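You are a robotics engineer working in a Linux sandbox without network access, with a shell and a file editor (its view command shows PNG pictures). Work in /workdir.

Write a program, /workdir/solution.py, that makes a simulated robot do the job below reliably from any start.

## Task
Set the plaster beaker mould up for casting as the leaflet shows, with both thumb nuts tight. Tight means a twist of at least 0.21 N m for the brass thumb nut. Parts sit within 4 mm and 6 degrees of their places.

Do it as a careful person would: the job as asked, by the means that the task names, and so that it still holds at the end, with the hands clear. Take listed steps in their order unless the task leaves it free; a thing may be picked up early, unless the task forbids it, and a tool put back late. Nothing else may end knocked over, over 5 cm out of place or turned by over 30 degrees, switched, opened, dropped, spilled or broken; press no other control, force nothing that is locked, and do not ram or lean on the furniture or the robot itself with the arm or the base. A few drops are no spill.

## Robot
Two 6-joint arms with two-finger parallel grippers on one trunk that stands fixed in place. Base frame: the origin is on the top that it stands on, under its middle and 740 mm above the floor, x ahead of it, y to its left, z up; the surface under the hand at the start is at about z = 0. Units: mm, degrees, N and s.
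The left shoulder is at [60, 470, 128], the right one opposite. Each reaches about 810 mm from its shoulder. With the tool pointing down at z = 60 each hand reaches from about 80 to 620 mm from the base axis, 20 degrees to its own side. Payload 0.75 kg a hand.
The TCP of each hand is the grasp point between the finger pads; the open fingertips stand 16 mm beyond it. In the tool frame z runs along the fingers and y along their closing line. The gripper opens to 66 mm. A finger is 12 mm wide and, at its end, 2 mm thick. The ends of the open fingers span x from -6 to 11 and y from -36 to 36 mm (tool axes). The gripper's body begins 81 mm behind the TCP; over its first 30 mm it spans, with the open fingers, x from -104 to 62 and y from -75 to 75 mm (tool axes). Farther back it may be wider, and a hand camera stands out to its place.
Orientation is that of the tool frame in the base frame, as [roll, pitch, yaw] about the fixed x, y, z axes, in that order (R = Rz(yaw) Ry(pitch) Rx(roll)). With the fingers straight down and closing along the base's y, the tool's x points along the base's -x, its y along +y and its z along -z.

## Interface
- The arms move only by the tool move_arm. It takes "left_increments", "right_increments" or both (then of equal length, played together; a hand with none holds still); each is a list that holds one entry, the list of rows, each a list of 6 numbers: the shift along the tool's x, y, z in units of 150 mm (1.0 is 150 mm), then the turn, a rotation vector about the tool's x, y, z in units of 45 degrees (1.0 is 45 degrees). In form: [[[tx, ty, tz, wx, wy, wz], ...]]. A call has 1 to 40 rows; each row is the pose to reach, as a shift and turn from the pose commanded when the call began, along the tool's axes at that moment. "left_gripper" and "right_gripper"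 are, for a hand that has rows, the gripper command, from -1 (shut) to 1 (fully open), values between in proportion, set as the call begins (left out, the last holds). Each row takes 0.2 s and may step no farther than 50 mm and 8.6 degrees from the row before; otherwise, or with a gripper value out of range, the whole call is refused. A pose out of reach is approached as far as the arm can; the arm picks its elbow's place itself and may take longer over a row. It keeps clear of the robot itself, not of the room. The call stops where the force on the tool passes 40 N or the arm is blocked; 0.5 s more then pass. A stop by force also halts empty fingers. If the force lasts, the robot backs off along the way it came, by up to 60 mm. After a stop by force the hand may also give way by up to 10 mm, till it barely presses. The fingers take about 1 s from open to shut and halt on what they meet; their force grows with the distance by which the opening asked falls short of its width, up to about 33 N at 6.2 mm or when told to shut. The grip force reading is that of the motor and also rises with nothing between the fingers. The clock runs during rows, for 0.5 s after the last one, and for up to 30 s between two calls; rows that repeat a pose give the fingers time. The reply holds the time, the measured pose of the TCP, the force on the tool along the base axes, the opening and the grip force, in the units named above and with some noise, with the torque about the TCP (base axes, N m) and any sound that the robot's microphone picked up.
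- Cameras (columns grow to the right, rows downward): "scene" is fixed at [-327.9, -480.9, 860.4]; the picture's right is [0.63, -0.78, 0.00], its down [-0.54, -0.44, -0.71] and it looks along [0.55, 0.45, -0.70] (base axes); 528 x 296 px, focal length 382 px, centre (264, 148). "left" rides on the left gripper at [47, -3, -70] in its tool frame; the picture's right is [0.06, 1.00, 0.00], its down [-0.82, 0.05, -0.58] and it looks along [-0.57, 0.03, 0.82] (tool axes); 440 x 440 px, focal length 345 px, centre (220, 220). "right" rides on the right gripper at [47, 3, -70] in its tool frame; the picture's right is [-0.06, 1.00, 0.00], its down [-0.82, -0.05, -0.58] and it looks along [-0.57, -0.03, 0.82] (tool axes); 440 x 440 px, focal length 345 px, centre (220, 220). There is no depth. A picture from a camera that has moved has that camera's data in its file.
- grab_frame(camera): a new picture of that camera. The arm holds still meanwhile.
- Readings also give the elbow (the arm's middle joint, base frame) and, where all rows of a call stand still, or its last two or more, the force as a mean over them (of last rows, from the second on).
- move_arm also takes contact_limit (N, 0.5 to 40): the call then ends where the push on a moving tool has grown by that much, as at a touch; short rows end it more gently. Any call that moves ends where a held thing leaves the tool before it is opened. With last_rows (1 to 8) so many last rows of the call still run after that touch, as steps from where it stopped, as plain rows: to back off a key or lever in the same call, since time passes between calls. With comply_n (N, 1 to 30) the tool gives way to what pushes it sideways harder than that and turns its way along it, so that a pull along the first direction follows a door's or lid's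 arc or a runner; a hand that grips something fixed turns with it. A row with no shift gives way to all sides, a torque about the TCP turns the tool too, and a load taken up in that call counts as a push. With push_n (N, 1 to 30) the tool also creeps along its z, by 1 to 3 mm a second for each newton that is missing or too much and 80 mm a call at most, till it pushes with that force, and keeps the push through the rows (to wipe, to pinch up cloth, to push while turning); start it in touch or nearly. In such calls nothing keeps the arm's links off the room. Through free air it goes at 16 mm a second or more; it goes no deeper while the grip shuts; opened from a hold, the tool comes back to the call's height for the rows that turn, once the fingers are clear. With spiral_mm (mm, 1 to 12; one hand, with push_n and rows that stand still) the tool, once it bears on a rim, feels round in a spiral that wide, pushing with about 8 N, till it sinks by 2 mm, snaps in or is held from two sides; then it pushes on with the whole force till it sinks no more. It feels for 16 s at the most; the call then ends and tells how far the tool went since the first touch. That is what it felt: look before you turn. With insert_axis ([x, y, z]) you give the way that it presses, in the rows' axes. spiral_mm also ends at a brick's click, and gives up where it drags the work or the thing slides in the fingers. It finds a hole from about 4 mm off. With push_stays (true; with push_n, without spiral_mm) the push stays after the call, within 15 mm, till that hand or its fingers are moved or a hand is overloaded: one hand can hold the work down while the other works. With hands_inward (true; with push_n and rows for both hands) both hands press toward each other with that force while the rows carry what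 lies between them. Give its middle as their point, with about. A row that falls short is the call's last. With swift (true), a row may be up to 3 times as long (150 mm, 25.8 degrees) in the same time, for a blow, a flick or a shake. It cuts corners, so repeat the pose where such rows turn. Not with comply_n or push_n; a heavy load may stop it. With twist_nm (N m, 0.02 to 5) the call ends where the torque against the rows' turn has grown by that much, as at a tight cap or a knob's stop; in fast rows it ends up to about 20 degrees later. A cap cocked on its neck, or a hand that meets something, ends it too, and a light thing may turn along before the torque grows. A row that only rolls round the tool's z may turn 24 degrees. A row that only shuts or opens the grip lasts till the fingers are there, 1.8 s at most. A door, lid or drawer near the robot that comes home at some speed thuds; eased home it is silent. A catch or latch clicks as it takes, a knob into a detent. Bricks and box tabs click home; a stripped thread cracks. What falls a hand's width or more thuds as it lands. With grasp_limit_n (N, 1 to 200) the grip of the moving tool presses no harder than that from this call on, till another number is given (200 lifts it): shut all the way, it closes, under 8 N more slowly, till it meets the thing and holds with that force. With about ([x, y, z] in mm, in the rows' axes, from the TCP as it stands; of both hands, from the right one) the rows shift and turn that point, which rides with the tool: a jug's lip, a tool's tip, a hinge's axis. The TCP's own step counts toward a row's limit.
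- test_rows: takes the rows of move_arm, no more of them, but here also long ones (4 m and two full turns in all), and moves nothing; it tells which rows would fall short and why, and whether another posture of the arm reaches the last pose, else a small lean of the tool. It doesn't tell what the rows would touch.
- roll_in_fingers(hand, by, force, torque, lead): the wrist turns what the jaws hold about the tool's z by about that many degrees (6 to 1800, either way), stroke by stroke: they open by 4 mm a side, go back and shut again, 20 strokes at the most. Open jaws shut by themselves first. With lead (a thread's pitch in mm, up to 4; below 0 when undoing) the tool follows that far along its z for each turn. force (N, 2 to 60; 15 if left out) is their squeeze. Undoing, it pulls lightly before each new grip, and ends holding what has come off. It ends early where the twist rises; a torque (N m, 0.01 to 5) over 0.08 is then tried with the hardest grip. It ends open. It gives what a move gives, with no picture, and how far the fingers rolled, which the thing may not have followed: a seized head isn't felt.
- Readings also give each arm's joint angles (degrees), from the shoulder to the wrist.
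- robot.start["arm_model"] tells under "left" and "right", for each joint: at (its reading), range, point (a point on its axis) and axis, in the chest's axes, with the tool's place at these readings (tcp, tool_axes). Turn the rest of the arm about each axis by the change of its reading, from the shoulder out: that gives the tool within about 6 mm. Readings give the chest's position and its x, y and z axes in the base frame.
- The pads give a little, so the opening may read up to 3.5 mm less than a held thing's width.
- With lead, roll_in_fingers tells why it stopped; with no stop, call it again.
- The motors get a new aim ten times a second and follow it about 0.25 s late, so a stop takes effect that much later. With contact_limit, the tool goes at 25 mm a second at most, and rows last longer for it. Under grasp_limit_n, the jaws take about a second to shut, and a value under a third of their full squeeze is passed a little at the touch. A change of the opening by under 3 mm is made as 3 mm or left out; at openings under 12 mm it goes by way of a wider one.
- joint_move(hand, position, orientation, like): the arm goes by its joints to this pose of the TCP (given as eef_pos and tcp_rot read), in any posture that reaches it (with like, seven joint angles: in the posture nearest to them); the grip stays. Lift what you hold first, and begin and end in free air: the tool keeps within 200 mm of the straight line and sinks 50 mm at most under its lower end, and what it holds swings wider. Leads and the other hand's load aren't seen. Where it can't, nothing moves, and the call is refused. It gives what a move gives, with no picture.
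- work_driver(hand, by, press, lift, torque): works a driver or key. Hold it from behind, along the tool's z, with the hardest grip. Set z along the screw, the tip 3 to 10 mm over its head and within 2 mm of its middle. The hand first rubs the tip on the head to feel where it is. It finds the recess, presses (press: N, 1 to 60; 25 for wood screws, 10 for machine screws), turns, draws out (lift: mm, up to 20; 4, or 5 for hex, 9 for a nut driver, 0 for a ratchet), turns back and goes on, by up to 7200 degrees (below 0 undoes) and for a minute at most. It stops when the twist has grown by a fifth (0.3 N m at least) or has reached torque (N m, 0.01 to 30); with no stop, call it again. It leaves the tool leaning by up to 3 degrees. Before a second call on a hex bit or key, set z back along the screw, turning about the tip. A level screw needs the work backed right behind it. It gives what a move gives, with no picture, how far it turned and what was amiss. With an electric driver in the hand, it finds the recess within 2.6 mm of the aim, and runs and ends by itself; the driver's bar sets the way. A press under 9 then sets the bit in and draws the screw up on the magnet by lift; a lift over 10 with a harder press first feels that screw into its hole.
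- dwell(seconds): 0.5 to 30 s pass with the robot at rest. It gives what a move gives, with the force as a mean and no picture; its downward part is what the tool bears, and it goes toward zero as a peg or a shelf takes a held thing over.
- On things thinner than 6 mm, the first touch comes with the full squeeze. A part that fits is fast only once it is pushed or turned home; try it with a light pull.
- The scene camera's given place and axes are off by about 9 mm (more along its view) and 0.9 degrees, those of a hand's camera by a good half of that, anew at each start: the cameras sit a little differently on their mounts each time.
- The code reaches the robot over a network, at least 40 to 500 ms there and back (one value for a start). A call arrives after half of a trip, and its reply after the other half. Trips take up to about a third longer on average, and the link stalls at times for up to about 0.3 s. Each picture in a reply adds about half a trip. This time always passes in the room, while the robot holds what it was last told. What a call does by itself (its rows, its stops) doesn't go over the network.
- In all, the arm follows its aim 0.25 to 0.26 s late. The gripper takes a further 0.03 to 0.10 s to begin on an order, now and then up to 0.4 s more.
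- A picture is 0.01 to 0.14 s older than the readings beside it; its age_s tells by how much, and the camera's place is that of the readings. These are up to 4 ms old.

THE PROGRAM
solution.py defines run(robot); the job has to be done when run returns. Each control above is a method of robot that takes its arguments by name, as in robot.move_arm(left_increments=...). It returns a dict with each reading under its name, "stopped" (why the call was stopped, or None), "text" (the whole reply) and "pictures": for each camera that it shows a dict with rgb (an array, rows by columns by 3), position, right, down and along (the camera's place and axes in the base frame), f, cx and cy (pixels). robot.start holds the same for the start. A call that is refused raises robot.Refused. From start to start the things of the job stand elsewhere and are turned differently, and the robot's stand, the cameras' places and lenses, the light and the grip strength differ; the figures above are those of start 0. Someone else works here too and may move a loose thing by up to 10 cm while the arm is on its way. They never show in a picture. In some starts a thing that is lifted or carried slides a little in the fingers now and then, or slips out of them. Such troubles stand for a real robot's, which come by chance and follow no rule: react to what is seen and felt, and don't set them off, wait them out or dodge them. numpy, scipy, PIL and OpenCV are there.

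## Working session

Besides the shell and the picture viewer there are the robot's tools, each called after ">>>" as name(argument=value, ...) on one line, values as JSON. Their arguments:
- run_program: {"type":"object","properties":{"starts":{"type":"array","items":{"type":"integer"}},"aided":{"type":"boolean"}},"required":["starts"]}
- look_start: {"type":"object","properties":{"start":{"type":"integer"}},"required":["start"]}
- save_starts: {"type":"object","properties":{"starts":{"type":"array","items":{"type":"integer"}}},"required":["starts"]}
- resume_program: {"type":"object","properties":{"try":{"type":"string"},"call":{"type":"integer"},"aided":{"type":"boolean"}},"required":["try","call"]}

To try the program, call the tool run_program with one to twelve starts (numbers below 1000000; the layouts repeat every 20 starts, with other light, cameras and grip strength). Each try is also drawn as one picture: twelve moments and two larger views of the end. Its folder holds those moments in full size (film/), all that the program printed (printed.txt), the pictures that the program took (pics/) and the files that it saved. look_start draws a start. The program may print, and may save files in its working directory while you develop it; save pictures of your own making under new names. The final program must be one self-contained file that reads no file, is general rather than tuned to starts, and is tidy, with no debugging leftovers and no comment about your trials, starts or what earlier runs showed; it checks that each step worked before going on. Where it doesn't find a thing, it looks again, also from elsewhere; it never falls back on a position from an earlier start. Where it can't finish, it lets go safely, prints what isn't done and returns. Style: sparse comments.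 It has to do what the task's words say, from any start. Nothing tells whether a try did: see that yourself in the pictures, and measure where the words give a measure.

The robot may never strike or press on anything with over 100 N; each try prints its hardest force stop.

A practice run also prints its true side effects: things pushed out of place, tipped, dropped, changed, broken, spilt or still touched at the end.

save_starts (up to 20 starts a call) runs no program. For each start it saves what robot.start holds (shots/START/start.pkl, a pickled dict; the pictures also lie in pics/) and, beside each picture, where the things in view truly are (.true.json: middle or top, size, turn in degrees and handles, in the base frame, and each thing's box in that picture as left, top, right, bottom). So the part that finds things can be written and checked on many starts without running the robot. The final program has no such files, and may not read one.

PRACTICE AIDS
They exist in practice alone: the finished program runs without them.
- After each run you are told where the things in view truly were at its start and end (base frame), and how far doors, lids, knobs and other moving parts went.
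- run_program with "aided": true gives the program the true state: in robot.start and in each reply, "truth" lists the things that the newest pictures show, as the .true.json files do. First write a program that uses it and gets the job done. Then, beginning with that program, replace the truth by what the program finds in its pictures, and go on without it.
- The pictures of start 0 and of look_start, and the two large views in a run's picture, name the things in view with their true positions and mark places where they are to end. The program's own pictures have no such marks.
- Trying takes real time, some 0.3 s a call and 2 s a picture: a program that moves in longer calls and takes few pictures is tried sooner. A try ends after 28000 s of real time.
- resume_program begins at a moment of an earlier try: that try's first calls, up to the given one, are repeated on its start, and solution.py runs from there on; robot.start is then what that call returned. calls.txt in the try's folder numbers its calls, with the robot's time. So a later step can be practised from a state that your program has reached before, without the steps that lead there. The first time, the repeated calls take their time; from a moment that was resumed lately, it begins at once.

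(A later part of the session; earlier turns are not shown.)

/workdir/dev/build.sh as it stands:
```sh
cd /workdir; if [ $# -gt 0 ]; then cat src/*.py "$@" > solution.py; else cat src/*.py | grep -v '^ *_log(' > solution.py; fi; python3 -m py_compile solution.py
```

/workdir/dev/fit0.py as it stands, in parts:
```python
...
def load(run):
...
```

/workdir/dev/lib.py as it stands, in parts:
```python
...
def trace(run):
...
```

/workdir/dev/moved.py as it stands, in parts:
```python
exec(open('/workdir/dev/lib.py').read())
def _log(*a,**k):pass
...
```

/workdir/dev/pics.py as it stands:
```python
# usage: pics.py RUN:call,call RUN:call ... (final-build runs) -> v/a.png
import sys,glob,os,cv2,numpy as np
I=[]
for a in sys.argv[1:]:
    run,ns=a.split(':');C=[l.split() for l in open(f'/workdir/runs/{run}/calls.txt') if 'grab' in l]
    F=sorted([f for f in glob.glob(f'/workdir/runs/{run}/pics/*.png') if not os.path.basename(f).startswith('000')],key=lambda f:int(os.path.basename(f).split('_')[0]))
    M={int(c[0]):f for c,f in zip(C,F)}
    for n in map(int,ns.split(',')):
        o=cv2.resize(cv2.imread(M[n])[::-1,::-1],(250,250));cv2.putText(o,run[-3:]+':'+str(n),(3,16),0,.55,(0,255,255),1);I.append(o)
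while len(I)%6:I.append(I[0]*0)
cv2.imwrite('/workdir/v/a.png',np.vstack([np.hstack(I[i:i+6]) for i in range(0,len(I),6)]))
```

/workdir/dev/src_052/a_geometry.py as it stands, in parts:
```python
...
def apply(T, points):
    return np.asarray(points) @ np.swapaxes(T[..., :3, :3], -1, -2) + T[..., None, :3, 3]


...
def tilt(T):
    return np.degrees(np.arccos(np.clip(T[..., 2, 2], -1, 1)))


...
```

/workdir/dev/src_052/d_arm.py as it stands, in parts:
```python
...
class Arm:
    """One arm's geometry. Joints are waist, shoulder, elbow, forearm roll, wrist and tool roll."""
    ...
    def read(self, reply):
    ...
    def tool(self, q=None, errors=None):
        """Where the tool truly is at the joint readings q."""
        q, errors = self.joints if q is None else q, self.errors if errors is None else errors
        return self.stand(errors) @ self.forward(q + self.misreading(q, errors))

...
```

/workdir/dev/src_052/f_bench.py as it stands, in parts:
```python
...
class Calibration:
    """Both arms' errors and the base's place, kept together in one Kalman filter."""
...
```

>>> run_program(starts=[218,220,221,222,223,224,225,226,227,228])

```text
start 218: the program ran to its end; ended at 1697 s after 847 calls; force stops 0; side effects: none; picture: runs/052_start218/film.png
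truly, at the start (base frame, mm): mould clamp base middle [315.0, 35.0, 101.0], turned -89.0 degrees; plaster foot block middle [394.0, 327.0, 29.0], turned -89.0 degrees; plaster mould half middle [286.0, 325.0, 50.0], turned -89.0 degrees; plaster mould half middle [158.0, 259.0, 50.0], turned 128.0 degrees; mould hoop middle [454.0, -327.0, 18.0], turned -77.0 degrees; plaster pouring collar middle [412.0, 212.0, 28.0], turned -89.0 degrees; wooden clamp bar middle [165.0, -248.0, 18.0], turned 58.0 degrees; slip funnel middle [440.0, 19.0, 39.0], turned -81.0 degrees; brass thumb nut middle [423.0, 105.0, 21.0], turned 102.0 degrees; brass thumb nut middle [315.0, -216.0, 21.0], turned -87.0 degrees; wooden funnel ring middle [409.0, -138.0, 24.0], turned -89.0 degrees; mould board middle [315.0, 35.0, 6.0], turned -89.0 degrees; mould leaflet middle [590.0, 295.0, 133.0], turned -90.0 degrees
truly, at the end (base frame, mm): mould clamp base middle [315.0, 36.0, 101.0], turned -89.0 degrees; plaster foot block middle [316.0, 36.0, 50.0], turned -89.0 degrees; plaster mould half middle [339.0, 36.0, 91.0], turned -89.0 degrees; plaster mould half middle [295.0, 36.0, 91.0], turned 91.0 degrees; mould hoop middle [317.0, 36.0, 112.0], turned 91.0 degrees; plaster pouring collar middle [317.0, 37.0, 137.0], turned -105.0 degrees; wooden clamp bar middle [315.0, 37.0, 159.0], turned -89.0 degrees; slip funnel middle [315.0, 38.0, 172.0], turned -96.0 degrees; brass thumb nut middle [314.0, 124.0, 174.0], turned 72.0 degrees; brass thumb nut middle [317.0, -52.0, 174.0], turned -91.0 degrees; orange t-shirt middle [309.0, 571.0, 35.0], its own corners (two of the hem, then the upper outer ends) [[229.0, 576.0, 2.0], [306.0, 595.0, 2.0], [326.0, 471.0, 1.0], [249.0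, 643.0, 3.0]], the middle of its top edge [402.0, 519.0, 2.0], 18% lying open; mould leaflet middle [590.0, 295.0, 133.0], turned -90.0 degrees
The mould is set up.

start 220: the program ran to its end; ended at 1923 s after 993 calls; force stops 0; side effects: none; picture: runs/052_start220/film.png
truly, at the start (base frame, mm): mould clamp base middle [325.0, 25.0, 101.0], turned -90.0 degrees; plaster foot block middle [410.0, 315.0, 29.0], turned -90.0 degrees; plaster mould half middle [269.0, 316.0, 50.0], turned -22.0 degrees; plaster mould half middle [133.0, 261.0, 45.0], turned -57.0 degrees; mould hoop middle [389.0, -351.0, 20.0], turned 28.0 degrees; plaster pouring collar middle [382.0, 199.0, 28.0], turned -144.0 degrees; wooden clamp bar middle [167.0, -244.0, 18.0], turned -21.0 degrees; slip funnel middle [443.0, -2.0, 39.0], turned -104.0 degrees; brass thumb nut middle [272.0, -133.0, 21.0], turned -13.0 degrees; brass thumb nut middle [354.0, -227.0, 21.0], turned -152.0 degrees; mould board middle [325.0, 25.0, 6.0], turned -90.0 degrees; wooden funnel ring middle [415.0, -150.0, 24.0], turned -90.0 degrees; mould leaflet middle [591.0, 320.0, 133.0], turned -90.0 degrees
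truly, at the end (base frame, mm): mould clamp base middle [325.0, 26.0, 101.0], turned -90.0 degrees; plaster foot block middle [326.0, 27.0, 50.0], turned -90.0 degrees; plaster mould half middle [347.0, 26.0, 91.0], turned -91.0 degrees; plaster mould half middle [303.0, 27.0, 91.0], turned 89.0 degrees; mould hoop middle [325.0, 26.0, 111.0], turned -91.0 degrees; plaster pouring collar middle [325.0, 26.0, 137.0], turned -165.0 degrees; wooden clamp bar middle [325.0, 25.0, 159.0], turned 90.0 degrees; slip funnel middle [325.0, 24.0, 172.0], turned -107.0 degrees; brass thumb nut middle [325.0, 114.0, 174.0], turned -2.0 degrees; brass thumb nut middle [325.0, -62.0, 174.0], turned -134.0 degrees; orange t-shirt middle [309.0, 571.0, 35.0], its own corners (two of the hem, then the upper outer ends) [[229.0, 576.0, 2.0], [306.0, 595.0, 2.0], [326.0, 471.0, 1.0], [249.0, 643.0, 3.0]], the middle of its top edge [402.0, 519.0, 2.0], 18% lying open; mould leaflet middle [591.0, 320.0, 133.0], turned -90.0 degrees; wooden funnel ring middle [415.0, -150.0, 24.0], turned -90.0 degrees
The mould is set up.

start 221: the program ran to its end; ended at 1729 s after 865 calls; force stops 0; side effects: none; picture: runs/052_start221/film.png
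truly, at the start (base frame, mm): mould clamp base middle [281.0, 10.0, 101.0], turned -169.0 degrees; plaster foot block middle [401.0, 339.0, 29.0], turned 103.0 degrees; plaster mould half middle [302.0, 315.0, 50.0], turned -90.0 degrees; plaster mould half middle [119.0, 285.0, 38.0], turned -87.0 degrees; mould hoop middle [336.0, -332.0, 21.0], turned -102.0 degrees; plaster pouring collar middle [425.0, 200.0, 28.0], turned -90.0 degrees; wooden clamp bar middle [214.0, -297.0, 18.0], turned 73.0 degrees; slip funnel middle [467.0, -66.0, 39.0], turned 74.0 degrees; brass thumb nut middle [279.0, -134.0, 21.0], turned 135.0 degrees; brass thumb nut middle [319.0, -236.0, 21.0], turned -103.0 degrees; mould board middle [325.0, 25.0, 6.0], turned -90.0 degrees; wooden funnel ring middle [415.0, -150.0, 24.0], turned -90.0 degrees; mould leaflet middle [590.0, 295.0, 133.0], turned -90.0 degrees
truly, at the end (base frame, mm): mould clamp base middle [283.0, 7.0, 101.0], turned -169.0 degrees; plaster foot block middle [284.0, 6.0, 50.0], turned 11.0 degrees; plaster mould half middle [279.0, 27.0, 91.0], turned 12.0 degrees; plaster mould half middle [288.0, -16.0, 91.0], turned -168.0 degrees; mould hoop middle [284.0, 5.0, 112.0], turned 12.0 degrees; plaster pouring collar middle [284.0, 5.0, 137.0], turned -123.0 degrees; wooden clamp bar middle [283.0, 6.0, 159.0], turned -169.0 degrees; slip funnel middle [282.0, 5.0, 172.0], turned 93.0 degrees; brass thumb nut middle [196.0, -10.0, 174.0], turned 136.0 degrees; brass thumb nut middle [369.0, 23.0, 174.0], turned 155.0 degrees; orange t-shirt middle [309.0, 571.0, 35.0], its own corners (two of the hem, then the upper outer ends) [[229.0, 576.0, 2.0], [306.0, 595.0, 2.0], [326.0, 471.0, 1.0], [249.0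, 643.0, 3.0]], the middle of its top edge [402.0, 519.0, 2.0], 18% lying open; mould leaflet middle [590.0, 295.0, 133.0], turned -90.0 degrees
The mould is set up.

start 222: the program ran to its end; ended at 1565 s after 857 calls; force stops 0; side effects: none; picture: runs/052_start222/film.png
truly, at the start (base frame, mm): mould clamp base middle [312.0, 119.0, 101.0], turned 90.0 degrees; plaster foot block middle [460.0, 365.0, 29.0], turned -90.0 degrees; plaster mould half middle [365.0, 330.0, 50.0], turned 107.0 degrees; plaster mould half middle [273.0, 333.0, 50.0], turned 101.0 degrees; mould hoop middle [485.0, -268.0, 21.0], turned 154.0 degrees; plaster pouring collar middle [445.0, 201.0, 28.0], turned 176.0 degrees; wooden clamp bar middle [173.0, -194.0, 14.0], turned 126.0 degrees; slip funnel middle [511.0, -21.0, 39.0], turned -100.0 degrees; brass thumb nut middle [352.0, -68.0, 21.0], turned 7.0 degrees; brass thumb nut middle [330.0, -236.0, 21.0], turned -174.0 degrees; mould board middle [375.0, 75.0, 6.0], turned -90.0 degrees; wooden funnel ring middle [465.0, -100.0, 24.0], turned -90.0 degrees; mould leaflet middle [640.0, 345.0, 133.0], turned -90.0 degrees
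truly, at the end (base frame, mm): mould clamp base middle [312.0, 118.0, 101.0], turned 90.0 degrees; plaster foot block middle [313.0, 117.0, 50.0], turned -90.0 degrees; plaster mould half middle [290.0, 116.0, 91.0], turned 90.0 degrees; plaster mould half middle [334.0, 117.0, 91.0], turned -90.0 degrees; mould hoop middle [312.0, 116.0, 112.0], turned -89.0 degrees; plaster pouring collar middle [311.0, 116.0, 137.0], turned 161.0 degrees; wooden clamp bar middle [313.0, 118.0, 159.0], turned 90.0 degrees; slip funnel middle [314.0, 116.0, 172.0], turned -113.0 degrees; brass thumb nut middle [312.0, 206.0, 174.0], turned 14.0 degrees; brass thumb nut middle [312.0, 30.0, 174.0], turned 22.0 degrees; orange t-shirt middle [359.0, 621.0, 35.0], its own corners (two of the hem, then the upper outer ends) [[279.0, 626.0, 2.0], [356.0, 645.0, 2.0], [376.0, 521.0, 1.0], [299.0, 693.0, 3.0]], the middle of its top edge [452.0, 569.0, 2.0], 18% lying open; mould leaflet middle [640.0, 345.0, 133.0], turned -90.0 degrees
The mould is set up.

start 223: the program ran to its end; ended at 1665 s after 995 calls; force stops 1, the hardest at 53 N; side effects: none; picture: runs/052_start223/film.png
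truly, at the start (base frame, mm): mould clamp base middle [345.0, -37.0, 101.0], turned -170.0 degrees; plaster foot block middle [456.0, 325.0, 29.0], turned -94.0 degrees; plaster mould half middle [362.0, 330.0, 50.0], turned -93.0 degrees; plaster mould half middle [206.0, 327.0, 48.0], turned 171.0 degrees; mould hoop middle [494.0, -333.0, 21.0], turned -114.0 degrees; plaster pouring collar middle [462.0, 159.0, 28.0], turned 95.0 degrees; wooden clamp bar middle [280.0, -305.0, 18.0], turned 93.0 degrees; slip funnel middle [465.0, -200.0, 43.0], turned -90.0 degrees; brass thumb nut middle [377.0, -219.0, 21.0], turned -103.0 degrees; brass thumb nut middle [381.0, -347.0, 21.0], turned 115.0 degrees; orange t-shirt middle [359.0, 521.0, 35.0], its own corners (two of the hem, then the upper outer ends) [[279.0, 526.0, 2.0], [356.0, 545.0, 2.0], [376.0, 421.0, 1.0], [299.0, 593.0, 3.0]], the middle of its top edge [452.0, 469.0, 2.0], 18% lying open; wooden funnel ring middle [465.0, -200.0, 24.0], turned -90.0 degrees; mould board middle [375.0, -25.0, 6.0], turned -90.0 degrees
truly, at the end (base frame, mm): mould clamp base middle [347.0, -37.0, 101.0], turned -170.0 degrees; plaster foot block middle [348.0, -37.0, 50.0], turned 10.0 degrees; plaster mould half middle [353.0, -59.0, 91.0], turned -169.0 degrees; plaster mould half middle [344.0, -16.0, 91.0], turned 11.0 degrees; mould hoop middle [348.0, -37.0, 112.0], turned 11.0 degrees; plaster pouring collar middle [349.0, -38.0, 137.0], turned -48.0 degrees; wooden clamp bar middle [346.0, -37.0, 159.0], turned 10.0 degrees; slip funnel middle [346.0, -36.0, 172.0], turned -63.0 degrees; brass thumb nut middle [434.0, -23.0, 174.0], turned -36.0 degrees; brass thumb nut middle [260.0, -52.0, 174.0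], turned 146.0 degrees; orange t-shirt middle [359.0, 521.0, 35.0], its own corners (two of the hem, then the upper outer ends) [[279.0, 526.0, 2.0], [356.0, 545.0, 2.0], [376.0, 421.0, 1.0], [299.0, 593.0, 3.0]], the middle of its top edge [452.0, 469.0, 2.0], 18% lying open; wooden funnel ring middle [469.0, -200.0, 24.0], turned -89.0 degrees
The mould is set up.

start 224: the program ran to its end; ended at 1647 s after 957 calls; force stops 0; side effects: none; picture: runs/052_start224/film.png
truly, at the start (base frame, mm): mould clamp base middle [369.0, 43.0, 101.0], turned 2.0 degrees; plaster foot block middle [460.0, 365.0, 29.0], turned -90.0 degrees; plaster mould half middle [352.0, 365.0, 50.0], turned -90.0 degrees; plaster mould half middle [239.0, 321.0, 50.0], turned 136.0 degrees; mould hoop middle [507.0, -235.0, 21.0], turned 25.0 degrees; plaster pouring collar middle [368.0, 180.0, 28.0], turned -150.0 degrees; wooden clamp bar middle [191.0, -226.0, 16.0], turned 27.0 degrees; slip funnel middle [465.0, -100.0, 43.0], turned -90.0 degrees; brass thumb nut middle [365.0, -94.0, 21.0], turned 76.0 degrees; brass thumb nut middle [330.0, -227.0, 21.0], turned -10.0 degrees; mould board middle [375.0, 75.0, 6.0], turned -90.0 degrees; wooden funnel ring middle [465.0, -100.0, 24.0], turned -90.0 degrees; mould leaflet middle [640.0, 345.0, 133.0], turned -90.0 degrees
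truly, at the end (base frame, mm): mould clamp base middle [369.0, 42.0, 101.0], turned 2.0 degrees; plaster foot block middle [370.0, 42.0, 50.0], turned -178.0 degrees; plaster mould half middle [371.0, 20.0, 91.0], turned -177.0 degrees; plaster mould half middle [368.0, 64.0, 91.0], turned 3.0 degrees; mould hoop middle [370.0, 42.0, 113.0], turned 3.0 degrees; plaster pouring collar middle [370.0, 42.0, 137.0], turned -161.0 degrees; wooden clamp bar middle [368.0, 42.0, 159.0], turned -178.0 degrees; slip funnel middle [367.0, 41.0, 172.0], turned -73.0 degrees; brass thumb nut middle [457.0, 45.0, 174.0], turned 28.0 degrees; brass thumb nut middle [281.0, 40.0, 174.0], turned -132.0 degrees; orange t-shirt middle [359.0, 621.0, 35.0], its own corners (two of the hem, then the upper outer ends) [[279.0, 626.0, 2.0], [356.0, 645.0, 2.0], [376.0, 521.0, 1.0], [299.0, 693.0, 3.0]], the middle of its top edge [452.0, 569.0, 2.0], 18% lying open; mould leaflet middle [640.0, 345.0, 133.0], turned -90.0 degrees
The mould is set up.

start 225: the program ran to its end; ended at 1479 s after 944 calls; force stops 1, the hardest at 71 N; side effects: none; picture: runs/052_start225/film.png
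truly, at the start (base frame, mm): mould clamp base middle [315.0, 182.0, 101.0], turned 1.0 degrees; plaster foot block middle [472.0, 431.0, 29.0], turned -73.0 degrees; plaster mould half middle [352.0, 365.0, 50.0], turned -90.0 degrees; plaster mould half middle [242.0, 436.0, 50.0], turned 102.0 degrees; mould hoop middle [497.0, -287.0, 19.0], turned 36.0 degrees; plaster pouring collar middle [386.0, 51.0, 28.0], turned 2.0 degrees; wooden clamp bar middle [201.0, -184.0, 15.0], turned -77.0 degrees; slip funnel middle [465.0, -100.0, 43.0], turned -90.0 degrees; brass thumb nut middle [340.0, -51.0, 21.0], turned -61.0 degrees; brass thumb nut middle [351.0, -291.0, 21.0], turned 130.0 degrees; mould board middle [375.0, 75.0, 6.0], turned -90.0 degrees; wooden funnel ring middle [465.0, -100.0, 24.0], turned -90.0 degrees; mould leaflet middle [640.0, 345.0, 133.0], turned -90.0 degrees
truly, at the end (base frame, mm): mould clamp base middle [317.0, 183.0, 101.0], turned 1.0 degrees; plaster foot block middle [318.0, 182.0, 50.0], turned 1.0 degrees; plaster mould half middle [318.0, 161.0, 91.0], turned 180.0 degrees; plaster mould half middle [318.0, 205.0, 91.0], turned 0.0 degrees; mould hoop middle [318.0, 183.0, 112.0], turned 179.0 degrees; plaster pouring collar middle [319.0, 183.0, 137.0], turned 11.0 degrees; wooden clamp bar middle [317.0, 183.0, 159.0], turned 1.0 degrees; slip funnel middle [316.0, 184.0, 172.0], turned -148.0 degrees; brass thumb nut middle [405.0, 185.0, 174.0], turned -54.0 degrees; brass thumb nut middle [229.0, 182.0, 174.0], turned 135.0 degrees; orange t-shirt middle [359.0, 621.0, 35.0], its own corners (two of the hem, then the upper outer ends) [[279.0, 626.0, 2.0], [356.0, 645.0, 2.0], [376.0, 521.0, 1.0], [299.0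, 693.0, 3.0]], the middle of its top edge [452.0, 569.0, 2.0], 18% lying open; mould leaflet middle [640.0, 345.0, 133.0], turned -90.0 degrees
The mould is set up.

start 226: the program ran to its end; ended at 1574 s after 892 calls; force stops 0; side effects: none; picture: runs/052_start226/film.png
truly, at the start (base frame, mm): mould clamp base middle [325.0, 25.0, 101.0], turned -90.0 degrees; plaster foot block middle [410.0, 315.0, 29.0], turned -90.0 degrees; plaster mould half middle [302.0, 315.0, 50.0], turned -90.0 degrees; plaster mould half middle [203.0, 253.0, 50.0], turned 67.0 degrees; mould hoop middle [453.0, -312.0, 21.0], turned -16.0 degrees; plaster pouring collar middle [333.0, 196.0, 28.0], turned -88.0 degrees; wooden clamp bar middle [157.0, -230.0, 17.0], turned 139.0 degrees; slip funnel middle [438.0, -67.0, 39.0], turned -84.0 degrees; brass thumb nut middle [352.0, -174.0, 21.0], turned -152.0 degrees; brass thumb nut middle [346.0, -250.0, 21.0], turned -3.0 degrees; mould board middle [325.0, 25.0, 6.0], turned -90.0 degrees; wooden funnel ring middle [415.0, -150.0, 24.0], turned -90.0 degrees; mould leaflet middle [594.0, 293.0, 133.0], turned -89.0 degrees
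truly, at the end (base frame, mm): mould clamp base middle [325.0, 24.0, 101.0], turned -90.0 degrees; plaster foot block middle [325.0, 24.0, 50.0], turned -90.0 degrees; plaster mould half middle [348.0, 24.0, 91.0], turned -89.0 degrees; plaster mould half middle [304.0, 24.0, 91.0], turned 91.0 degrees; mould hoop middle [326.0, 24.0, 112.0], turned 91.0 degrees; plaster pouring collar middle [325.0, 24.0, 137.0], turned -102.0 degrees; wooden clamp bar middle [324.0, 23.0, 159.0], turned 90.0 degrees; slip funnel middle [323.0, 22.0, 172.0], turned -141.0 degrees; brass thumb nut middle [325.0, -64.0, 174.0], turned -151.0 degrees; brass thumb nut middle [325.0, 112.0, 174.0], turned -92.0 degrees; orange t-shirt middle [309.0, 571.0, 35.0], its own corners (two of the hem, then the upper outer ends) [[229.0, 576.0, 2.0], [306.0, 595.0, 2.0], [326.0, 471.0, 1.0], [249.0, 643.0, 3.0]], the middle of its top edge [402.0, 519.0, 2.0], 18% lying open; mould leaflet middle [594.0, 293.0, 133.0], turned -89.0 degrees; wooden funnel ring middle [415.0, -150.0, 24.0], turned -90.0 degrees
The mould is set up.

start 227: the program ran to its end; ended at 1528 s after 935 calls; force stops 0; side effects: none; picture: runs/052_start227/film.png
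truly, at the start (base frame, mm): mould clamp base middle [356.0, 55.0, 101.0], turned 171.0 degrees; plaster foot block middle [410.0, 315.0, 29.0], turned -90.0 degrees; plaster mould half middle [302.0, 315.0, 50.0], turned -90.0 degrees; plaster mould half middle [151.0, 268.0, 47.0], turned 16.0 degrees; mould hoop middle [416.0, -253.0, 21.0], turned -99.0 degrees; plaster pouring collar middle [345.0, 200.0, 28.0], turned -12.0 degrees; wooden clamp bar middle [219.0, -261.0, 18.0], turned 101.0 degrees; slip funnel middle [399.0, -76.0, 39.0], turned -176.0 degrees; brass thumb nut middle [342.0, -78.0, 21.0], turned -87.0 degrees; brass thumb nut middle [370.0, -356.0, 13.0], turned 87.0 degrees; wooden funnel ring middle [415.0, -150.0, 24.0], turned -90.0 degrees; mould board middle [325.0, 25.0, 6.0], turned -90.0 degrees; mould leaflet middle [593.0, 306.0, 133.0], turned -90.0 degrees
truly, at the end (base frame, mm): mould clamp base middle [357.0, 54.0, 101.0], turned 171.0 degrees; plaster foot block middle [357.0, 53.0, 50.0], turned 171.0 degrees; plaster mould half middle [355.0, 31.0, 91.0], turned 172.0 degrees; plaster mould half middle [361.0, 75.0, 91.0], turned -8.0 degrees; mould hoop middle [358.0, 53.0, 112.0], turned 172.0 degrees; plaster pouring collar middle [357.0, 54.0, 137.0], turned -21.0 degrees; wooden clamp bar middle [356.0, 54.0, 159.0], turned -9.0 degrees; slip funnel middle [355.0, 53.0, 172.0], turned -170.0 degrees; brass thumb nut middle [444.0, 41.0, 174.0], turned -87.0 degrees; brass thumb nut middle [270.0, 67.0, 174.0], turned -139.0 degrees; orange t-shirt middle [309.0, 571.0, 35.0], its own corners (two of the hem, then the upper outer ends) [[229.0, 576.0, 2.0], [306.0, 595.0, 2.0], [326.0, 471.0, 1.0], [249.0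, 643.0, 3.0]], the middle of its top edge [402.0, 519.0, 2.0], 18% lying open; mould leaflet middle [593.0, 306.0, 133.0], turned -90.0 degrees; wooden funnel ring middle [415.0, -150.0, 24.0], turned -90.0 degrees
The mould is set up.

start 228: the program ran to its end; ended at 1533 s after 821 calls; force stops 0; side effects: none; picture: runs/052_start228/film.png
truly, at the start (base frame, mm): mould clamp base middle [321.0, 50.0, 101.0], turned -112.0 degrees; plaster foot block middle [467.0, 331.0, 29.0], turned 88.0 degrees; plaster mould half middle [358.0, 283.0, 50.0], turned 99.0 degrees; plaster mould half middle [225.0, 286.0, 50.0], turned 84.0 degrees; mould hoop middle [495.0, -313.0, 21.0], turned 127.0 degrees; plaster pouring collar middle [475.0, 150.0, 28.0], turned -90.0 degrees; wooden clamp bar middle [304.0, -260.0, 18.0], turned -35.0 degrees; slip funnel middle [498.0, -51.0, 39.0], turned 76.0 degrees; brass thumb nut middle [502.0, 66.0, 21.0], turned -118.0 degrees; mould board middle [375.0, -25.0, 6.0], turned -90.0 degrees; wooden funnel ring middle [465.0, -200.0, 24.0], turned -90.0 degrees; mould leaflet middle [641.0, 237.0, 133.0], turned -90.0 degrees; orange t-shirt middle [359.0, 521.0, 35.0], its own corners (two of the hem, then the upper outer ends) [[279.0, 526.0, 2.0], [356.0, 545.0, 2.0], [376.0, 421.0, 1.0], [299.0, 593.0, 3.0]], the middle of its top edge [452.0, 469.0, 2.0], 18% lying open
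truly, at the end (base frame, mm): mould clamp base middle [322.0, 48.0, 101.0], turned -112.0 degrees; plaster foot block middle [322.0, 47.0, 50.0], turned 68.0 degrees; plaster mould half middle [344.0, 39.0, 91.0], turned -112.0 degrees; plaster mould half middle [303.0, 55.0, 91.0], turned 68.0 degrees; mould hoop middle [323.0, 47.0, 112.0], turned 68.0 degrees; plaster pouring collar middle [322.0, 47.0, 137.0], turned -105.0 degrees; wooden clamp bar middle [322.0, 47.0, 159.0], turned -112.0 degrees; slip funnel middle [323.0, 47.0, 172.0], turned 101.0 degrees; brass thumb nut middle [289.0, -34.0, 174.0], turned -142.0 degrees; brass thumb nut middle [355.0, 130.0, 174.0], turned -155.0 degrees; orange t-shirt middle [359.0, 521.0, 35.0], its own corners (two of the hem, then the upper outer ends) [[279.0, 526.0, 2.0], [356.0, 545.0, 2.0], [376.0, 421.0, 1.0], [299.0, 593.0, 3.0]], the middle of its top edge [452.0, 469.0, 2.0], 18% lying open; wooden funnel ring middle [465.0, -200.0, 24.0], turned -90.0 degrees
The mould is set up.
```

```bash
cd /workdir; for s in 218 220 221 222 223 224 225 226 227 228; do echo -n "$s: "; grep joint_move runs/052_start$s/calls.txt | awk '{printf "%s ",$1}'; echo; done; for s in 223 225; do echo -n "$s grabs: "; grep grab runs/052_start$s/calls.txt | awk '{printf "%s ",$1}'; echo; done
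```

```text
218: 2 4 
220: 2 4 421 424 
221: 2 4 
222: 2 4 
223: 2 4 375 
224: 2 4 
225: 2 4 879 
226: 2 4 
227: 2 4 323 326 
228: 2 4 
223 grabs: 6 8 10 12 14 17 19 21 23 25 28 30 32 34 39 41 43 45 48 50 56 58 69 74 76 78 84 96 98 104 106 119 124 127 129 135 137 150 156 159 161 167 169 199 204 206 232 234 253 256 284 286 300 302 314 316 319 321 324 326 329 331 333 335 337 340 342 348 350 357 362 365 367 377 379 381 383 385 387 389 391 393 399 402 422 427 430 432 438 440 453 458 460 680 683 685 691 693 711 716 718 960 963 965 971 973 988 993 
225 grabs: 6 8 10 12 14 17 19 21 23 25 28 30 32 34 39 41 43 45 48 50 56 58 69 74 76 78 84 86 98 103 105 107 113 115 129 135 138 140 146 161 163 169 171 192 197 200 219 222 243 245 262 265 279 282 284 286 292 294 306 311 313 315 321 323 339 344 346 348 354 356 370 375 377 568 572 574 580 593 595 601 603 615 620 622 823 827 829 835 851 853 859 861 898 900 902 904 906 908 910 912 914 920 922 938 943 
```

```bash
cd /workdir; python3 dev/pics.py 052_start223:340,342,348,350,357,362,365,367,377,379,381,383 052_start225:851,853,859,861,898,900,902,904,906,908,910,912; sed -n 366,378p runs/052_start223/calls.txt | tr '\n' ';'; echo; sed -n 860,899p runs/052_start225/calls.txt | tr '\n' ';'
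```

```text
366 639.6 s move_arm;367 639.7 s grab_frame;368 641.5 s move_arm;369 643.3 s move_arm;370 645.1 s move_arm;371 646.4 s dwell;372 648.7 s move_arm;373 650.4 s move_arm;374 654.6 s move_arm;375 655.5 s joint_move;376 656.7 s move_arm;377 656.8 s grab_frame;378 660.1 s move_arm;
860 1366.8 s move_arm;861 1366.9 s grab_frame;862 1368.3 s move_arm;863 1369.1 s move_arm;864 1369.9 s move_arm;865 1370.6 s move_arm;866 1371.4 s move_arm;867 1372.1 s move_arm;868 1372.9 s move_arm;869 1373.7 s move_arm;870 1374.4 s move_arm;871 1375.2 s move_arm;872 1375.9 s move_arm;873 1376.7 s move_arm;874 1377.5 s move_arm;875 1378.2 s move_arm;876 1379.0 s move_arm;877 1380.1 s move_arm;878 1384.8 s move_arm;879 1385.6 s joint_move;880 1386.8 s move_arm;881 1388.1 s move_arm;882 1388.9 s move_arm;883 1389.6 s move_arm;884 1390.4 s move_arm;885 1391.2 s move_arm;886 1391.9 s move_arm;887 1392.7 s move_arm;888 1393.4 s move_arm;889 1394.2 s move_arm;890 1395.4 s move_arm;891 1396.2 s move_arm;892 1397.0 s move_arm;893 1397.8 s move_arm;894 1398.6 s move_arm;895 1400.1 s move_arm;896 1401.7 s move_arm;897 1406.7 s move_arm;898 1406.8 s grab_frame;899 1411.0 s move_arm;
```

View /workdir/v/a.png

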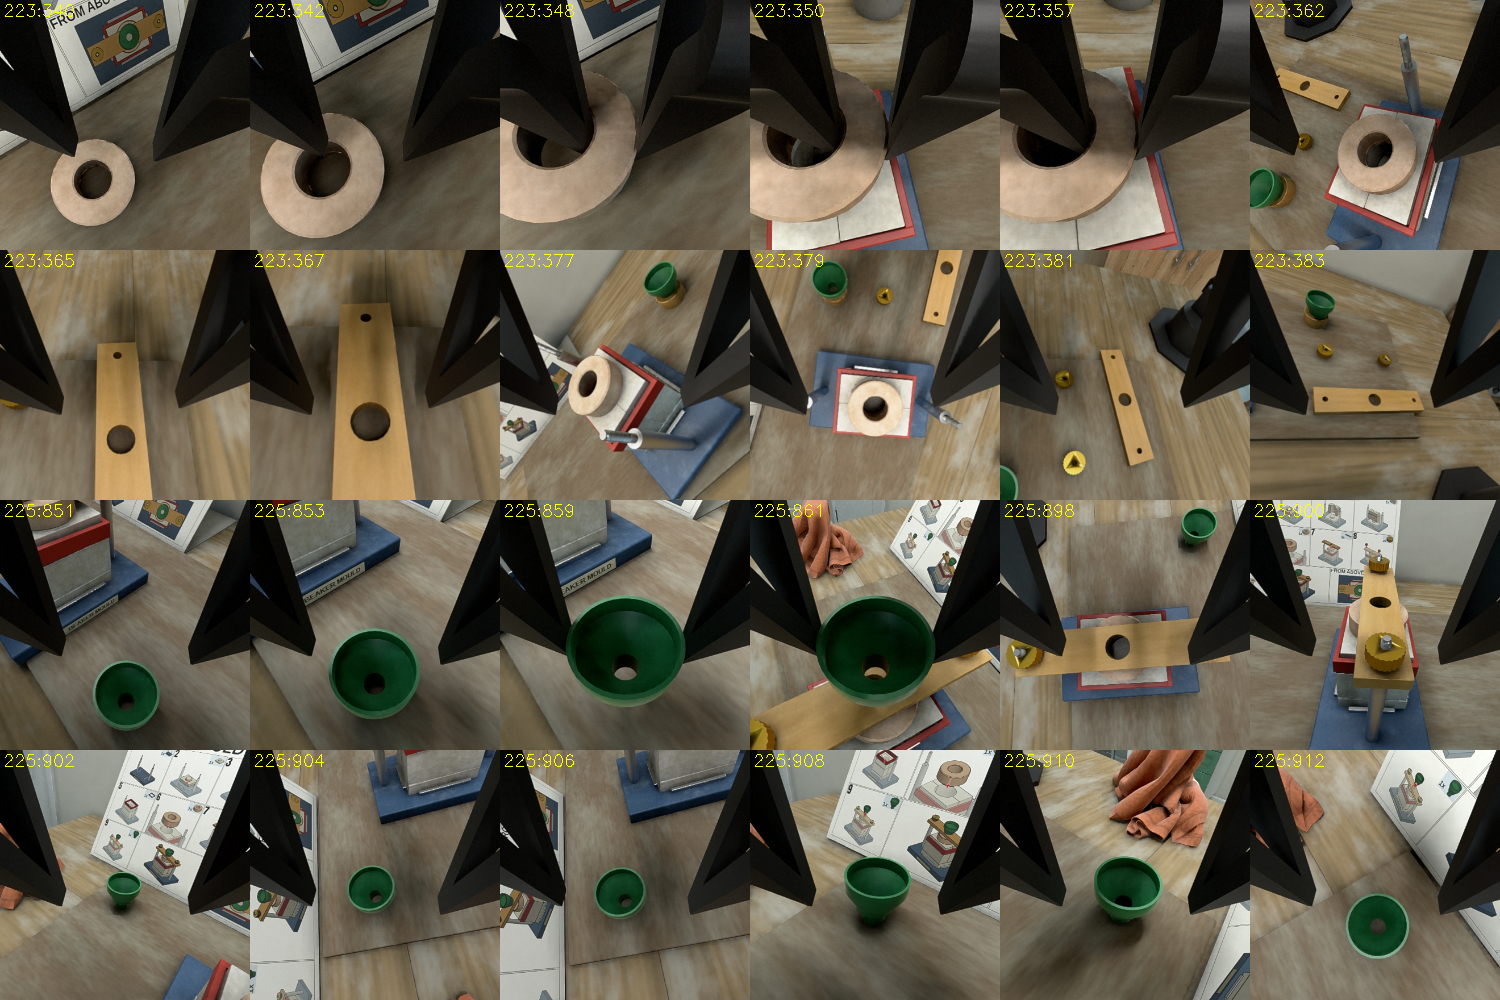

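```bash
cd /workdir; cp runs/051_start218/solution.py dev/probe.py; cp dev/probe.py solution.py
```

```text
(no output)
```

>>> resume_program(try="052_start223", call=372)

```text
start 223: the program ran to its end; ended at 649 s after 0 calls; force stops 1, the hardest at 53 N; side effects: none; picture: runs/053_start223/film.png
truly, at the start (base frame, mm): mould clamp base middle [345.0, -37.0, 101.0], turned -170.0 degrees; plaster foot block middle [456.0, 325.0, 29.0], turned -94.0 degrees; plaster mould half middle [362.0, 330.0, 50.0], turned -93.0 degrees; plaster mould half middle [206.0, 327.0, 48.0], turned 171.0 degrees; mould hoop middle [494.0, -333.0, 21.0], turned -114.0 degrees; plaster pouring collar middle [462.0, 159.0, 28.0], turned 95.0 degrees; wooden clamp bar middle [280.0, -305.0, 18.0], turned 93.0 degrees; slip funnel middle [465.0, -200.0, 43.0], turned -90.0 degrees; brass thumb nut middle [377.0, -219.0, 21.0], turned -103.0 degrees; brass thumb nut middle [381.0, -347.0, 21.0], turned 115.0 degrees; orange t-shirt middle [359.0, 521.0, 35.0], its own corners (two of the hem, then the upper outer ends) [[279.0, 526.0, 2.0], [356.0, 545.0, 2.0], [376.0, 421.0, 1.0], [299.0, 593.0, 3.0]], the middle of its top edge [452.0, 469.0, 2.0], 18% lying open; wooden funnel ring middle [465.0, -200.0, 24.0], turned -90.0 degrees; mould board middle [375.0, -25.0, 6.0], turned -90.0 degrees
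truly, at the end (base frame, mm): mould clamp base middle [346.0, -37.0, 101.0], turned -170.0 degrees; plaster mould half middle [352.0, -59.0, 92.0], turned -168.0 degrees; plaster mould half middle [343.0, -16.0, 91.0], turned 12.0 degrees; mould hoop middle [347.0, -37.0, 112.0], turned 11.0 degrees; plaster pouring collar middle [348.0, -38.0, 137.0], turned -48.0 degrees; wooden clamp bar middle [281.0, -306.0, 18.0], turned 94.0 degrees; slip funnel middle [470.0, -202.0, 43.0], turned -88.0 degrees; brass thumb nut middle [382.0, -347.0, 21.0], turned 115.0 degrees; wooden funnel ring middle [469.0, -200.0, 24.0], turned -89.0 degrees; orange t-shirt middle [359.0, 521.0, 35.0], its own corners (two of the hem, then the upper outer ends) [[279.0, 526.0, 2.0], [356.0, 545.0, 2.0], [376.0, 421.0, 1.0], [299.0, 593.0, 3.0]], the middle of its top edge [452.0, 469.0, 2.0], 18% lying open; mould board middle [376.0, -25.0, 6.0], turned -90.0 degrees
{'left_eef_pos': [262.3, 468.8, 298.8], 'left_tcp_rot': [-180.0, -16.8, -180.0], 'left_wrist_force': [-1.2, 0.6, -1.5], 'left_torque': [-0.03, -0.01, -0.02], 'left_width': 65.9, 'left_grasp_force': 0.1}
["right joints allow a turn about the tool's z of: [60.0, -290.0]", 'stops so far: 1, the hardest at 53 N', 'stopped in row 6 (right hand): the held thing left the tool; the commanded pose is now the measured one']
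```

>>> resume_program(try="052_start225", call=877)

```text
start 225: the program ran to its end; ended at 1380 s after 0 calls; force stops 1, the hardest at 71 N; side effects: mould funnel is still touched; picture: runs/054_start225/film.png
truly, at the start (base frame, mm): mould clamp base middle [315.0, 182.0, 101.0], turned 1.0 degrees; plaster foot block middle [472.0, 431.0, 29.0], turned -73.0 degrees; plaster mould half middle [352.0, 365.0, 50.0], turned -90.0 degrees; plaster mould half middle [242.0, 436.0, 50.0], turned 102.0 degrees; mould hoop middle [497.0, -287.0, 19.0], turned 36.0 degrees; plaster pouring collar middle [386.0, 51.0, 28.0], turned 2.0 degrees; wooden clamp bar middle [201.0, -184.0, 15.0], turned -77.0 degrees; slip funnel middle [465.0, -100.0, 43.0], turned -90.0 degrees; brass thumb nut middle [340.0, -51.0, 21.0], turned -61.0 degrees; brass thumb nut middle [351.0, -291.0, 21.0], turned 130.0 degrees; mould board middle [375.0, 75.0, 6.0], turned -90.0 degrees; wooden funnel ring middle [465.0, -100.0, 24.0], turned -90.0 degrees; mould leaflet middle [640.0, 345.0, 133.0], turned -90.0 degrees
truly, at the end (base frame, mm): mould clamp base middle [317.0, 183.0, 101.0], turned 1.0 degrees; plaster foot block middle [318.0, 182.0, 50.0], turned 1.0 degrees; plaster mould half middle [318.0, 161.0, 91.0], turned 180.0 degrees; plaster mould half middle [318.0, 205.0, 91.0], turned 0.0 degrees; mould hoop middle [318.0, 183.0, 112.0], turned 179.0 degrees; plaster pouring collar middle [319.0, 183.0, 137.0], turned 11.0 degrees; wooden clamp bar middle [317.0, 183.0, 159.0], turned 1.0 degrees; slip funnel middle [316.0, 181.0, 173.0], turned -53.0 degrees; brass thumb nut middle [405.0, 185.0, 174.0], turned -54.0 degrees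; brass thumb nut middle [229.0, 182.0, 174.0], turned 135.0 degrees; mould board middle [376.0, 75.0, 6.0], turned -90.0 degrees; wooden funnel ring middle [465.0, -100.0, 24.0], turned -90.0 degrees; mould leaflet middle [640.0, 345.0, 133.0], turned -90.0 degrees
{'left_eef_pos': [317.3, 183.4, 193.0], 'left_tcp_rot': [-179.3, -1.2, -117.5], 'left_wrist_force': [-1.5, 3.6, -2.4], 'left_torque': [-0.12, -0.09, -0.01], 'left_width': 52.8, 'left_grasp_force': 6.8}
["left joints allow a turn about the tool's z of: [280.0, -60.0]", 'stops so far: 1, the hardest at 71 N', 'stopped in row 1 (left hand): the force on the tool passed its limit at 71 N (the readings are from after the stop); the commanded pose is now the measured one']
```

```bash
cd /workdir; cat > dev/probe.py <<'E'
def run(robot):
    s=robot.start
    h=min(('left','right'),key=lambda h:s[h+'_eef_pos'][2])
    print({k:s[k] for k in s if k.startswith(h) and ('width' in k or 'force' in k or 'eef' in k or 'rot' in k or 'torque' in k or 'joint' in k)});print([l for l in s['text'].split('\n') if not l.startswith(('left','right','chest','time'))])
E
cp dev/probe.py solution.py
```

```text
(no output)
```

>>> resume_program(try="052_start225", call=876)

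```text
start 225: the program ran to its end; ended at 1379 s after 0 calls; force stops 0; side effects: mould funnel is still touched; picture: runs/055_start225/film.png
truly, at the start (base frame, mm): mould clamp base middle [315.0, 182.0, 101.0], turned 1.0 degrees; plaster foot block middle [472.0, 431.0, 29.0], turned -73.0 degrees; plaster mould half middle [352.0, 365.0, 50.0], turned -90.0 degrees; plaster mould half middle [242.0, 436.0, 50.0], turned 102.0 degrees; mould hoop middle [497.0, -287.0, 19.0], turned 36.0 degrees; plaster pouring collar middle [386.0, 51.0, 28.0], turned 2.0 degrees; wooden clamp bar middle [201.0, -184.0, 15.0], turned -77.0 degrees; slip funnel middle [465.0, -100.0, 43.0], turned -90.0 degrees; brass thumb nut middle [340.0, -51.0, 21.0], turned -61.0 degrees; brass thumb nut middle [351.0, -291.0, 21.0], turned 130.0 degrees; mould board middle [375.0, 75.0, 6.0], turned -90.0 degrees; wooden funnel ring middle [465.0, -100.0, 24.0], turned -90.0 degrees; mould leaflet middle [640.0, 345.0, 133.0], turned -90.0 degrees
truly, at the end (base frame, mm): mould clamp base middle [317.0, 183.0, 101.0], turned 1.0 degrees; plaster foot block middle [318.0, 182.0, 50.0], turned 1.0 degrees; plaster mould half middle [319.0, 160.0, 91.0], turned -180.0 degrees; plaster mould half middle [318.0, 204.0, 91.0], turned 0.0 degrees; mould hoop middle [318.0, 182.0, 112.0], turned 180.0 degrees; plaster pouring collar middle [319.0, 182.0, 137.0], turned 11.0 degrees; wooden clamp bar middle [317.0, 183.0, 159.0], turned 1.0 degrees; slip funnel middle [318.0, 181.0, 172.0], turned -73.0 degrees; brass thumb nut middle [405.0, 185.0, 174.0], turned -54.0 degrees; brass thumb nut middle [229.0, 182.0, 174.0], turned 135.0 degrees;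 mould board middle [376.0, 75.0, 6.0], turned -90.0 degrees; wooden funnel ring middle [465.0, -100.0, 24.0], turned -90.0 degrees; mould leaflet middle [640.0, 345.0, 133.0], turned -90.0 degrees
{'left_eef_pos': [317.0, 181.1, 196.4], 'left_tcp_rot': [-179.1, -1.5, -117.7], 'left_wrist_force': [2.3, -1.8, 11.3], 'left_torque': [0.12, 0.09, 0.04], 'left_width': 55.1, 'left_grasp_force': 9.7, 'left_joint angles': [47.8, 4.5, 0.0, 90.5, 1.2, 83.6, 109.9], "left joints allow a turn about the tool's z of": [280.0, -60.0]}
[]
```

>>> resume_program(try="052_start223", call=371)

```text
start 223: the program ran to its end; ended at 646 s after 0 calls; force stops 1, the hardest at 53 N; side effects: mould bar is still touched; picture: runs/056_start223/film.png
truly, at the start (base frame, mm): mould clamp base middle [345.0, -37.0, 101.0], turned -170.0 degrees; plaster foot block middle [456.0, 325.0, 29.0], turned -94.0 degrees; plaster mould half middle [362.0, 330.0, 50.0], turned -93.0 degrees; plaster mould half middle [206.0, 327.0, 48.0], turned 171.0 degrees; mould hoop middle [494.0, -333.0, 21.0], turned -114.0 degrees; plaster pouring collar middle [462.0, 159.0, 28.0], turned 95.0 degrees; wooden clamp bar middle [280.0, -305.0, 18.0], turned 93.0 degrees; slip funnel middle [465.0, -200.0, 43.0], turned -90.0 degrees; brass thumb nut middle [377.0, -219.0, 21.0], turned -103.0 degrees; brass thumb nut middle [381.0, -347.0, 21.0], turned 115.0 degrees; orange t-shirt middle [359.0, 521.0, 35.0], its own corners (two of the hem, then the upper outer ends) [[279.0, 526.0, 2.0], [356.0, 545.0, 2.0], [376.0, 421.0, 1.0], [299.0, 593.0, 3.0]], the middle of its top edge [452.0, 469.0, 2.0], 18% lying open; wooden funnel ring middle [465.0, -200.0, 24.0],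 turned -90.0 degrees; mould board middle [375.0, -25.0, 6.0], turned -90.0 degrees
truly, at the end (base frame, mm): mould clamp base middle [346.0, -37.0, 101.0], turned -170.0 degrees; plaster mould half middle [352.0, -59.0, 92.0], turned -168.0 degrees; plaster mould half middle [343.0, -16.0, 91.0], turned 12.0 degrees; mould hoop middle [347.0, -37.0, 112.0], turned 11.0 degrees; plaster pouring collar middle [348.0, -38.0, 137.0], turned -48.0 degrees; wooden clamp bar middle [278.0, -308.0, 24.0], turned 92.0 degrees; slip funnel middle [470.0, -202.0, 43.0], turned -88.0 degrees; wooden funnel ring middle [469.0, -200.0, 24.0], turned -89.0 degrees; orange t-shirt middle [359.0, 521.0, 35.0], its own corners (two of the hem, then the upper outer ends) [[279.0, 526.0, 2.0], [356.0, 545.0, 2.0], [376.0, 421.0, 1.0], [299.0, 593.0, 3.0]], the middle of its top edge [452.0, 469.0, 2.0], 18% lying open; mould board middle [376.0, -25.0, 6.0], turned -90.0 degrees
{'right_eef_pos': [278.1, -307.1, 30.4], 'right_tcp_rot': [179.6, -7.3, 93.0], 'right_wrist_force': [0.9, 1.8, -0.3], 'right_mean force': [-3.11, -1.73, 6.57], 'right_torque': [-0.07, 0.13, 0.0], 'right_width': 43.7, 'right_grasp_force': 24.6, 'right_joint angles': [32.2, -4.3, 0.0, 136.9, 9.0, 43.7, 112.9]}
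['stops so far: 1, the hardest at 53 N', 'stopped (right hand): the force on the tool passed its limit at 53 N (the readings are from after the stop); the commanded pose is now the measured one']
```

```bash
cd /workdir; cat > /tmp/f.py <<'E'
exec(open('/workdir/dev/lib.py').read())
from collections import defaultdict
S=defaultdict(list)
for d in sorted(glob.glob('/workdir/runs/03[7-9]*/trace.pkl')+glob.glob('/workdir/runs/041*/trace.pkl')):
    try:L=pickle.load(open(d,'rb'));F=[f for f in pickle.load(open(d.replace('trace','fits'),'rb')) if f['shape']]
    except Exception as e:continue
    arms={h:Arm(h,L[0][2]) for h in('left','right')};C=Calibration(list(arms.values()))
    for f in F:
        if f['tag']=='take' and len(f['views'])==2:
            n=f['n'];s=L[n][1]['camera'];C.x[:]=f['cal'];a=arms[s];row=[]
            try:
                for i in range(n+1,n+5):
                    a.read(L[i][2]);T=a.tool();low=apply(T,np.array([(x,y*a.width/2,16) for x in(-2.3,7.8) for y in(-1,1)]))[:,2].min()
                    row+=[low,L[i][2][s+'_wrist_force'][2]]
            except Exception as e:continue
            S[f['shape']].append([f['pose'][2,3],tilt(f['pose'])]+row)
for k in ('BAR','NUT'):
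    A=np.array(S[k]);print(k,len(A));print(A[np.argsort(A[:,4]-A[:,0])][:14].round(1))
E
python3 /tmp/f.py
```

```text
BAR 27
[[12.8 11.4 30.9 -0.6  8.1  0.4  9.5  1.9  9.6  1.2]
 [ 9.4  5.3 26.6  1.7  5.7  0.5  7.   0.3  6.9  0.3]
 [ 9.8  5.5 34.3  1.   9.3  1.8  9.3  9.   9.3  9.1]
 [12.5  7.4 39.1  3.5 12.   2.7 12.4  4.6 12.4  4.6]
 [ 9.5  5.6 35.8  2.1  9.2  2.   9.6  1.9  9.6  2.3]
 [10.7  6.6 35.4  2.4 10.9  2.9 11.6  1.6 11.6  2.2]
 [ 9.3  4.5 38.   1.3  9.6  2.5  9.9  4.   9.9  4.1]
 [11.6  0.2 38.9  0.1 11.9  4.8 11.9  6.8 11.9  6.3]
 [13.2  0.4 39.8  2.5 14.3  3.4 14.1  5.3 14.1  7.8]
 [14.   0.8 40.3 -1.3 15.2  2.7 14.1  4.7 14.1  4.3]
 [10.9  5.  34.6  2.7 12.1  2.5 12.   3.1 12.   3.5]
 [11.9  0.3 41.3  2.3 13.2  2.5 13.1  1.5 13.1  1.2]
 [12.5  0.2 36.2 -0.7 14.1  3.1 14.   0.5 14.   1. ]
 [12.5  0.4 40.2  2.7 14.1  2.9 13.8  2.8 13.8  2.8]]
NUT 48
[[ 30.8 179.1  41.3   2.9  17.6   1.4  15.9   3.2  15.9   3.3]
 [ 16.8  90.5  25.8  -2.5   6.7  13.4   5.6   8.8   5.5   9.5]
 [  9.1  46.9  33.3   2.9   9.2   2.5   9.1   3.3   9.1   3.6]
 [ 11.1  54.4  36.6   3.3  11.4   2.6  10.8   2.6  10.8   1.4]
 [ 13.3   0.3  36.1   0.4  14.3   0.5  14.2   0.2  14.2   1.5]
 [ 14.4   1.1  43.5  -1.7  15.4   0.4  14.6   0.   14.6   0.9]
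 [  9.6  46.9  34.2   2.2  10.7   2.9  10.7   2.8  10.7   2.7]
 [ 13.5   0.5  42.1   2.8  14.9   2.1  12.8   1.   12.8   1. ]
 [ 14.2   0.7  38.6   0.2  15.7   3.1  15.4   1.8  15.4   2.7]
 [ 10.9  46.7  35.8   3.7  12.7   2.7  12.    2.5  12.    2.6]
 [ 14.    1.7  35.8  -0.8  15.9   0.2  15.9   2.1  15.9   2.4]
 [ 13.1   0.4  40.7   2.2  15.5   2.9  14.3   2.1  14.3   2.1]
 [ 15.8   1.   44.8  -1.8  18.3   2.6  17.8   2.7  17.8   2.4]
 [ 12.4   5.8  42.8   0.1  15.    1.8  14.6   3.4  14.6   3.6]]
```

>>> resume_program(try="052_start223", call=370)

```text
start 223: the program ran to its end; ended at 645 s after 0 calls; force stops 0; side effects: mould bar is still touched; picture: runs/057_start223/film.png
truly, at the start (base frame, mm): mould clamp base middle [345.0, -37.0, 101.0], turned -170.0 degrees; plaster foot block middle [456.0, 325.0, 29.0], turned -94.0 degrees; plaster mould half middle [362.0, 330.0, 50.0], turned -93.0 degrees; plaster mould half middle [206.0, 327.0, 48.0], turned 171.0 degrees; mould hoop middle [494.0, -333.0, 21.0], turned -114.0 degrees; plaster pouring collar middle [462.0, 159.0, 28.0], turned 95.0 degrees; wooden clamp bar middle [280.0, -305.0, 18.0], turned 93.0 degrees; slip funnel middle [465.0, -200.0, 43.0], turned -90.0 degrees; brass thumb nut middle [377.0, -219.0, 21.0], turned -103.0 degrees; brass thumb nut middle [381.0, -347.0, 21.0], turned 115.0 degrees; orange t-shirt middle [359.0, 521.0, 35.0], its own corners (two of the hem, then the upper outer ends) [[279.0, 526.0, 2.0], [356.0, 545.0, 2.0], [376.0, 421.0, 1.0], [299.0, 593.0, 3.0]], the middle of its top edge [452.0, 469.0, 2.0], 18% lying open; wooden funnel ring middle [465.0, -200.0, 24.0], turned -90.0 degrees; mould board middle [375.0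, -25.0, 6.0], turned -90.0 degrees
truly, at the end (base frame, mm): mould clamp base middle [345.0, -37.0, 101.0], turned -170.0 degrees; plaster mould half middle [352.0, -59.0, 92.0], turned -169.0 degrees; plaster mould half middle [342.0, -16.0, 91.0], turned 12.0 degrees; mould hoop middle [347.0, -37.0, 112.0], turned 11.0 degrees; plaster pouring collar middle [348.0, -38.0, 137.0], turned -48.0 degrees; wooden clamp bar middle [280.0, -305.0, 18.0], turned 93.0 degrees; slip funnel middle [465.0, -200.0, 43.0], turned -90.0 degrees; wooden funnel ring middle [465.0, -200.0, 24.0], turned -90.0 degrees; orange t-shirt middle [359.0, 521.0, 35.0], its own corners (two of the hem, then the upper outer ends) [[279.0, 526.0, 2.0], [356.0, 545.0, 2.0], [376.0, 421.0, 1.0], [299.0, 593.0, 3.0]], the middle of its top edge [452.0, 469.0, 2.0], 18% lying open; mould board middle [375.0, -25.0, 6.0], turned -90.0 degrees
{'right_eef_pos': [279.9, -306.7, 32.1], 'right_tcp_rot': [179.1, -7.4, 92.8], 'right_wrist_force': [-1.0, -0.4, 4.3], 'right_mean force': [-0.28, -0.99, 3.59], 'right_torque': [0.02, -0.01, -0.02], 'right_width': 43.3, 'right_grasp_force': 24.5, 'right_joint angles': [32.2, -4.5, 0.0, 136.8, 8.8, 43.6, 113.3], "right joints allow a turn about the tool's z of": [60.0, -290.0]}
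[]
```

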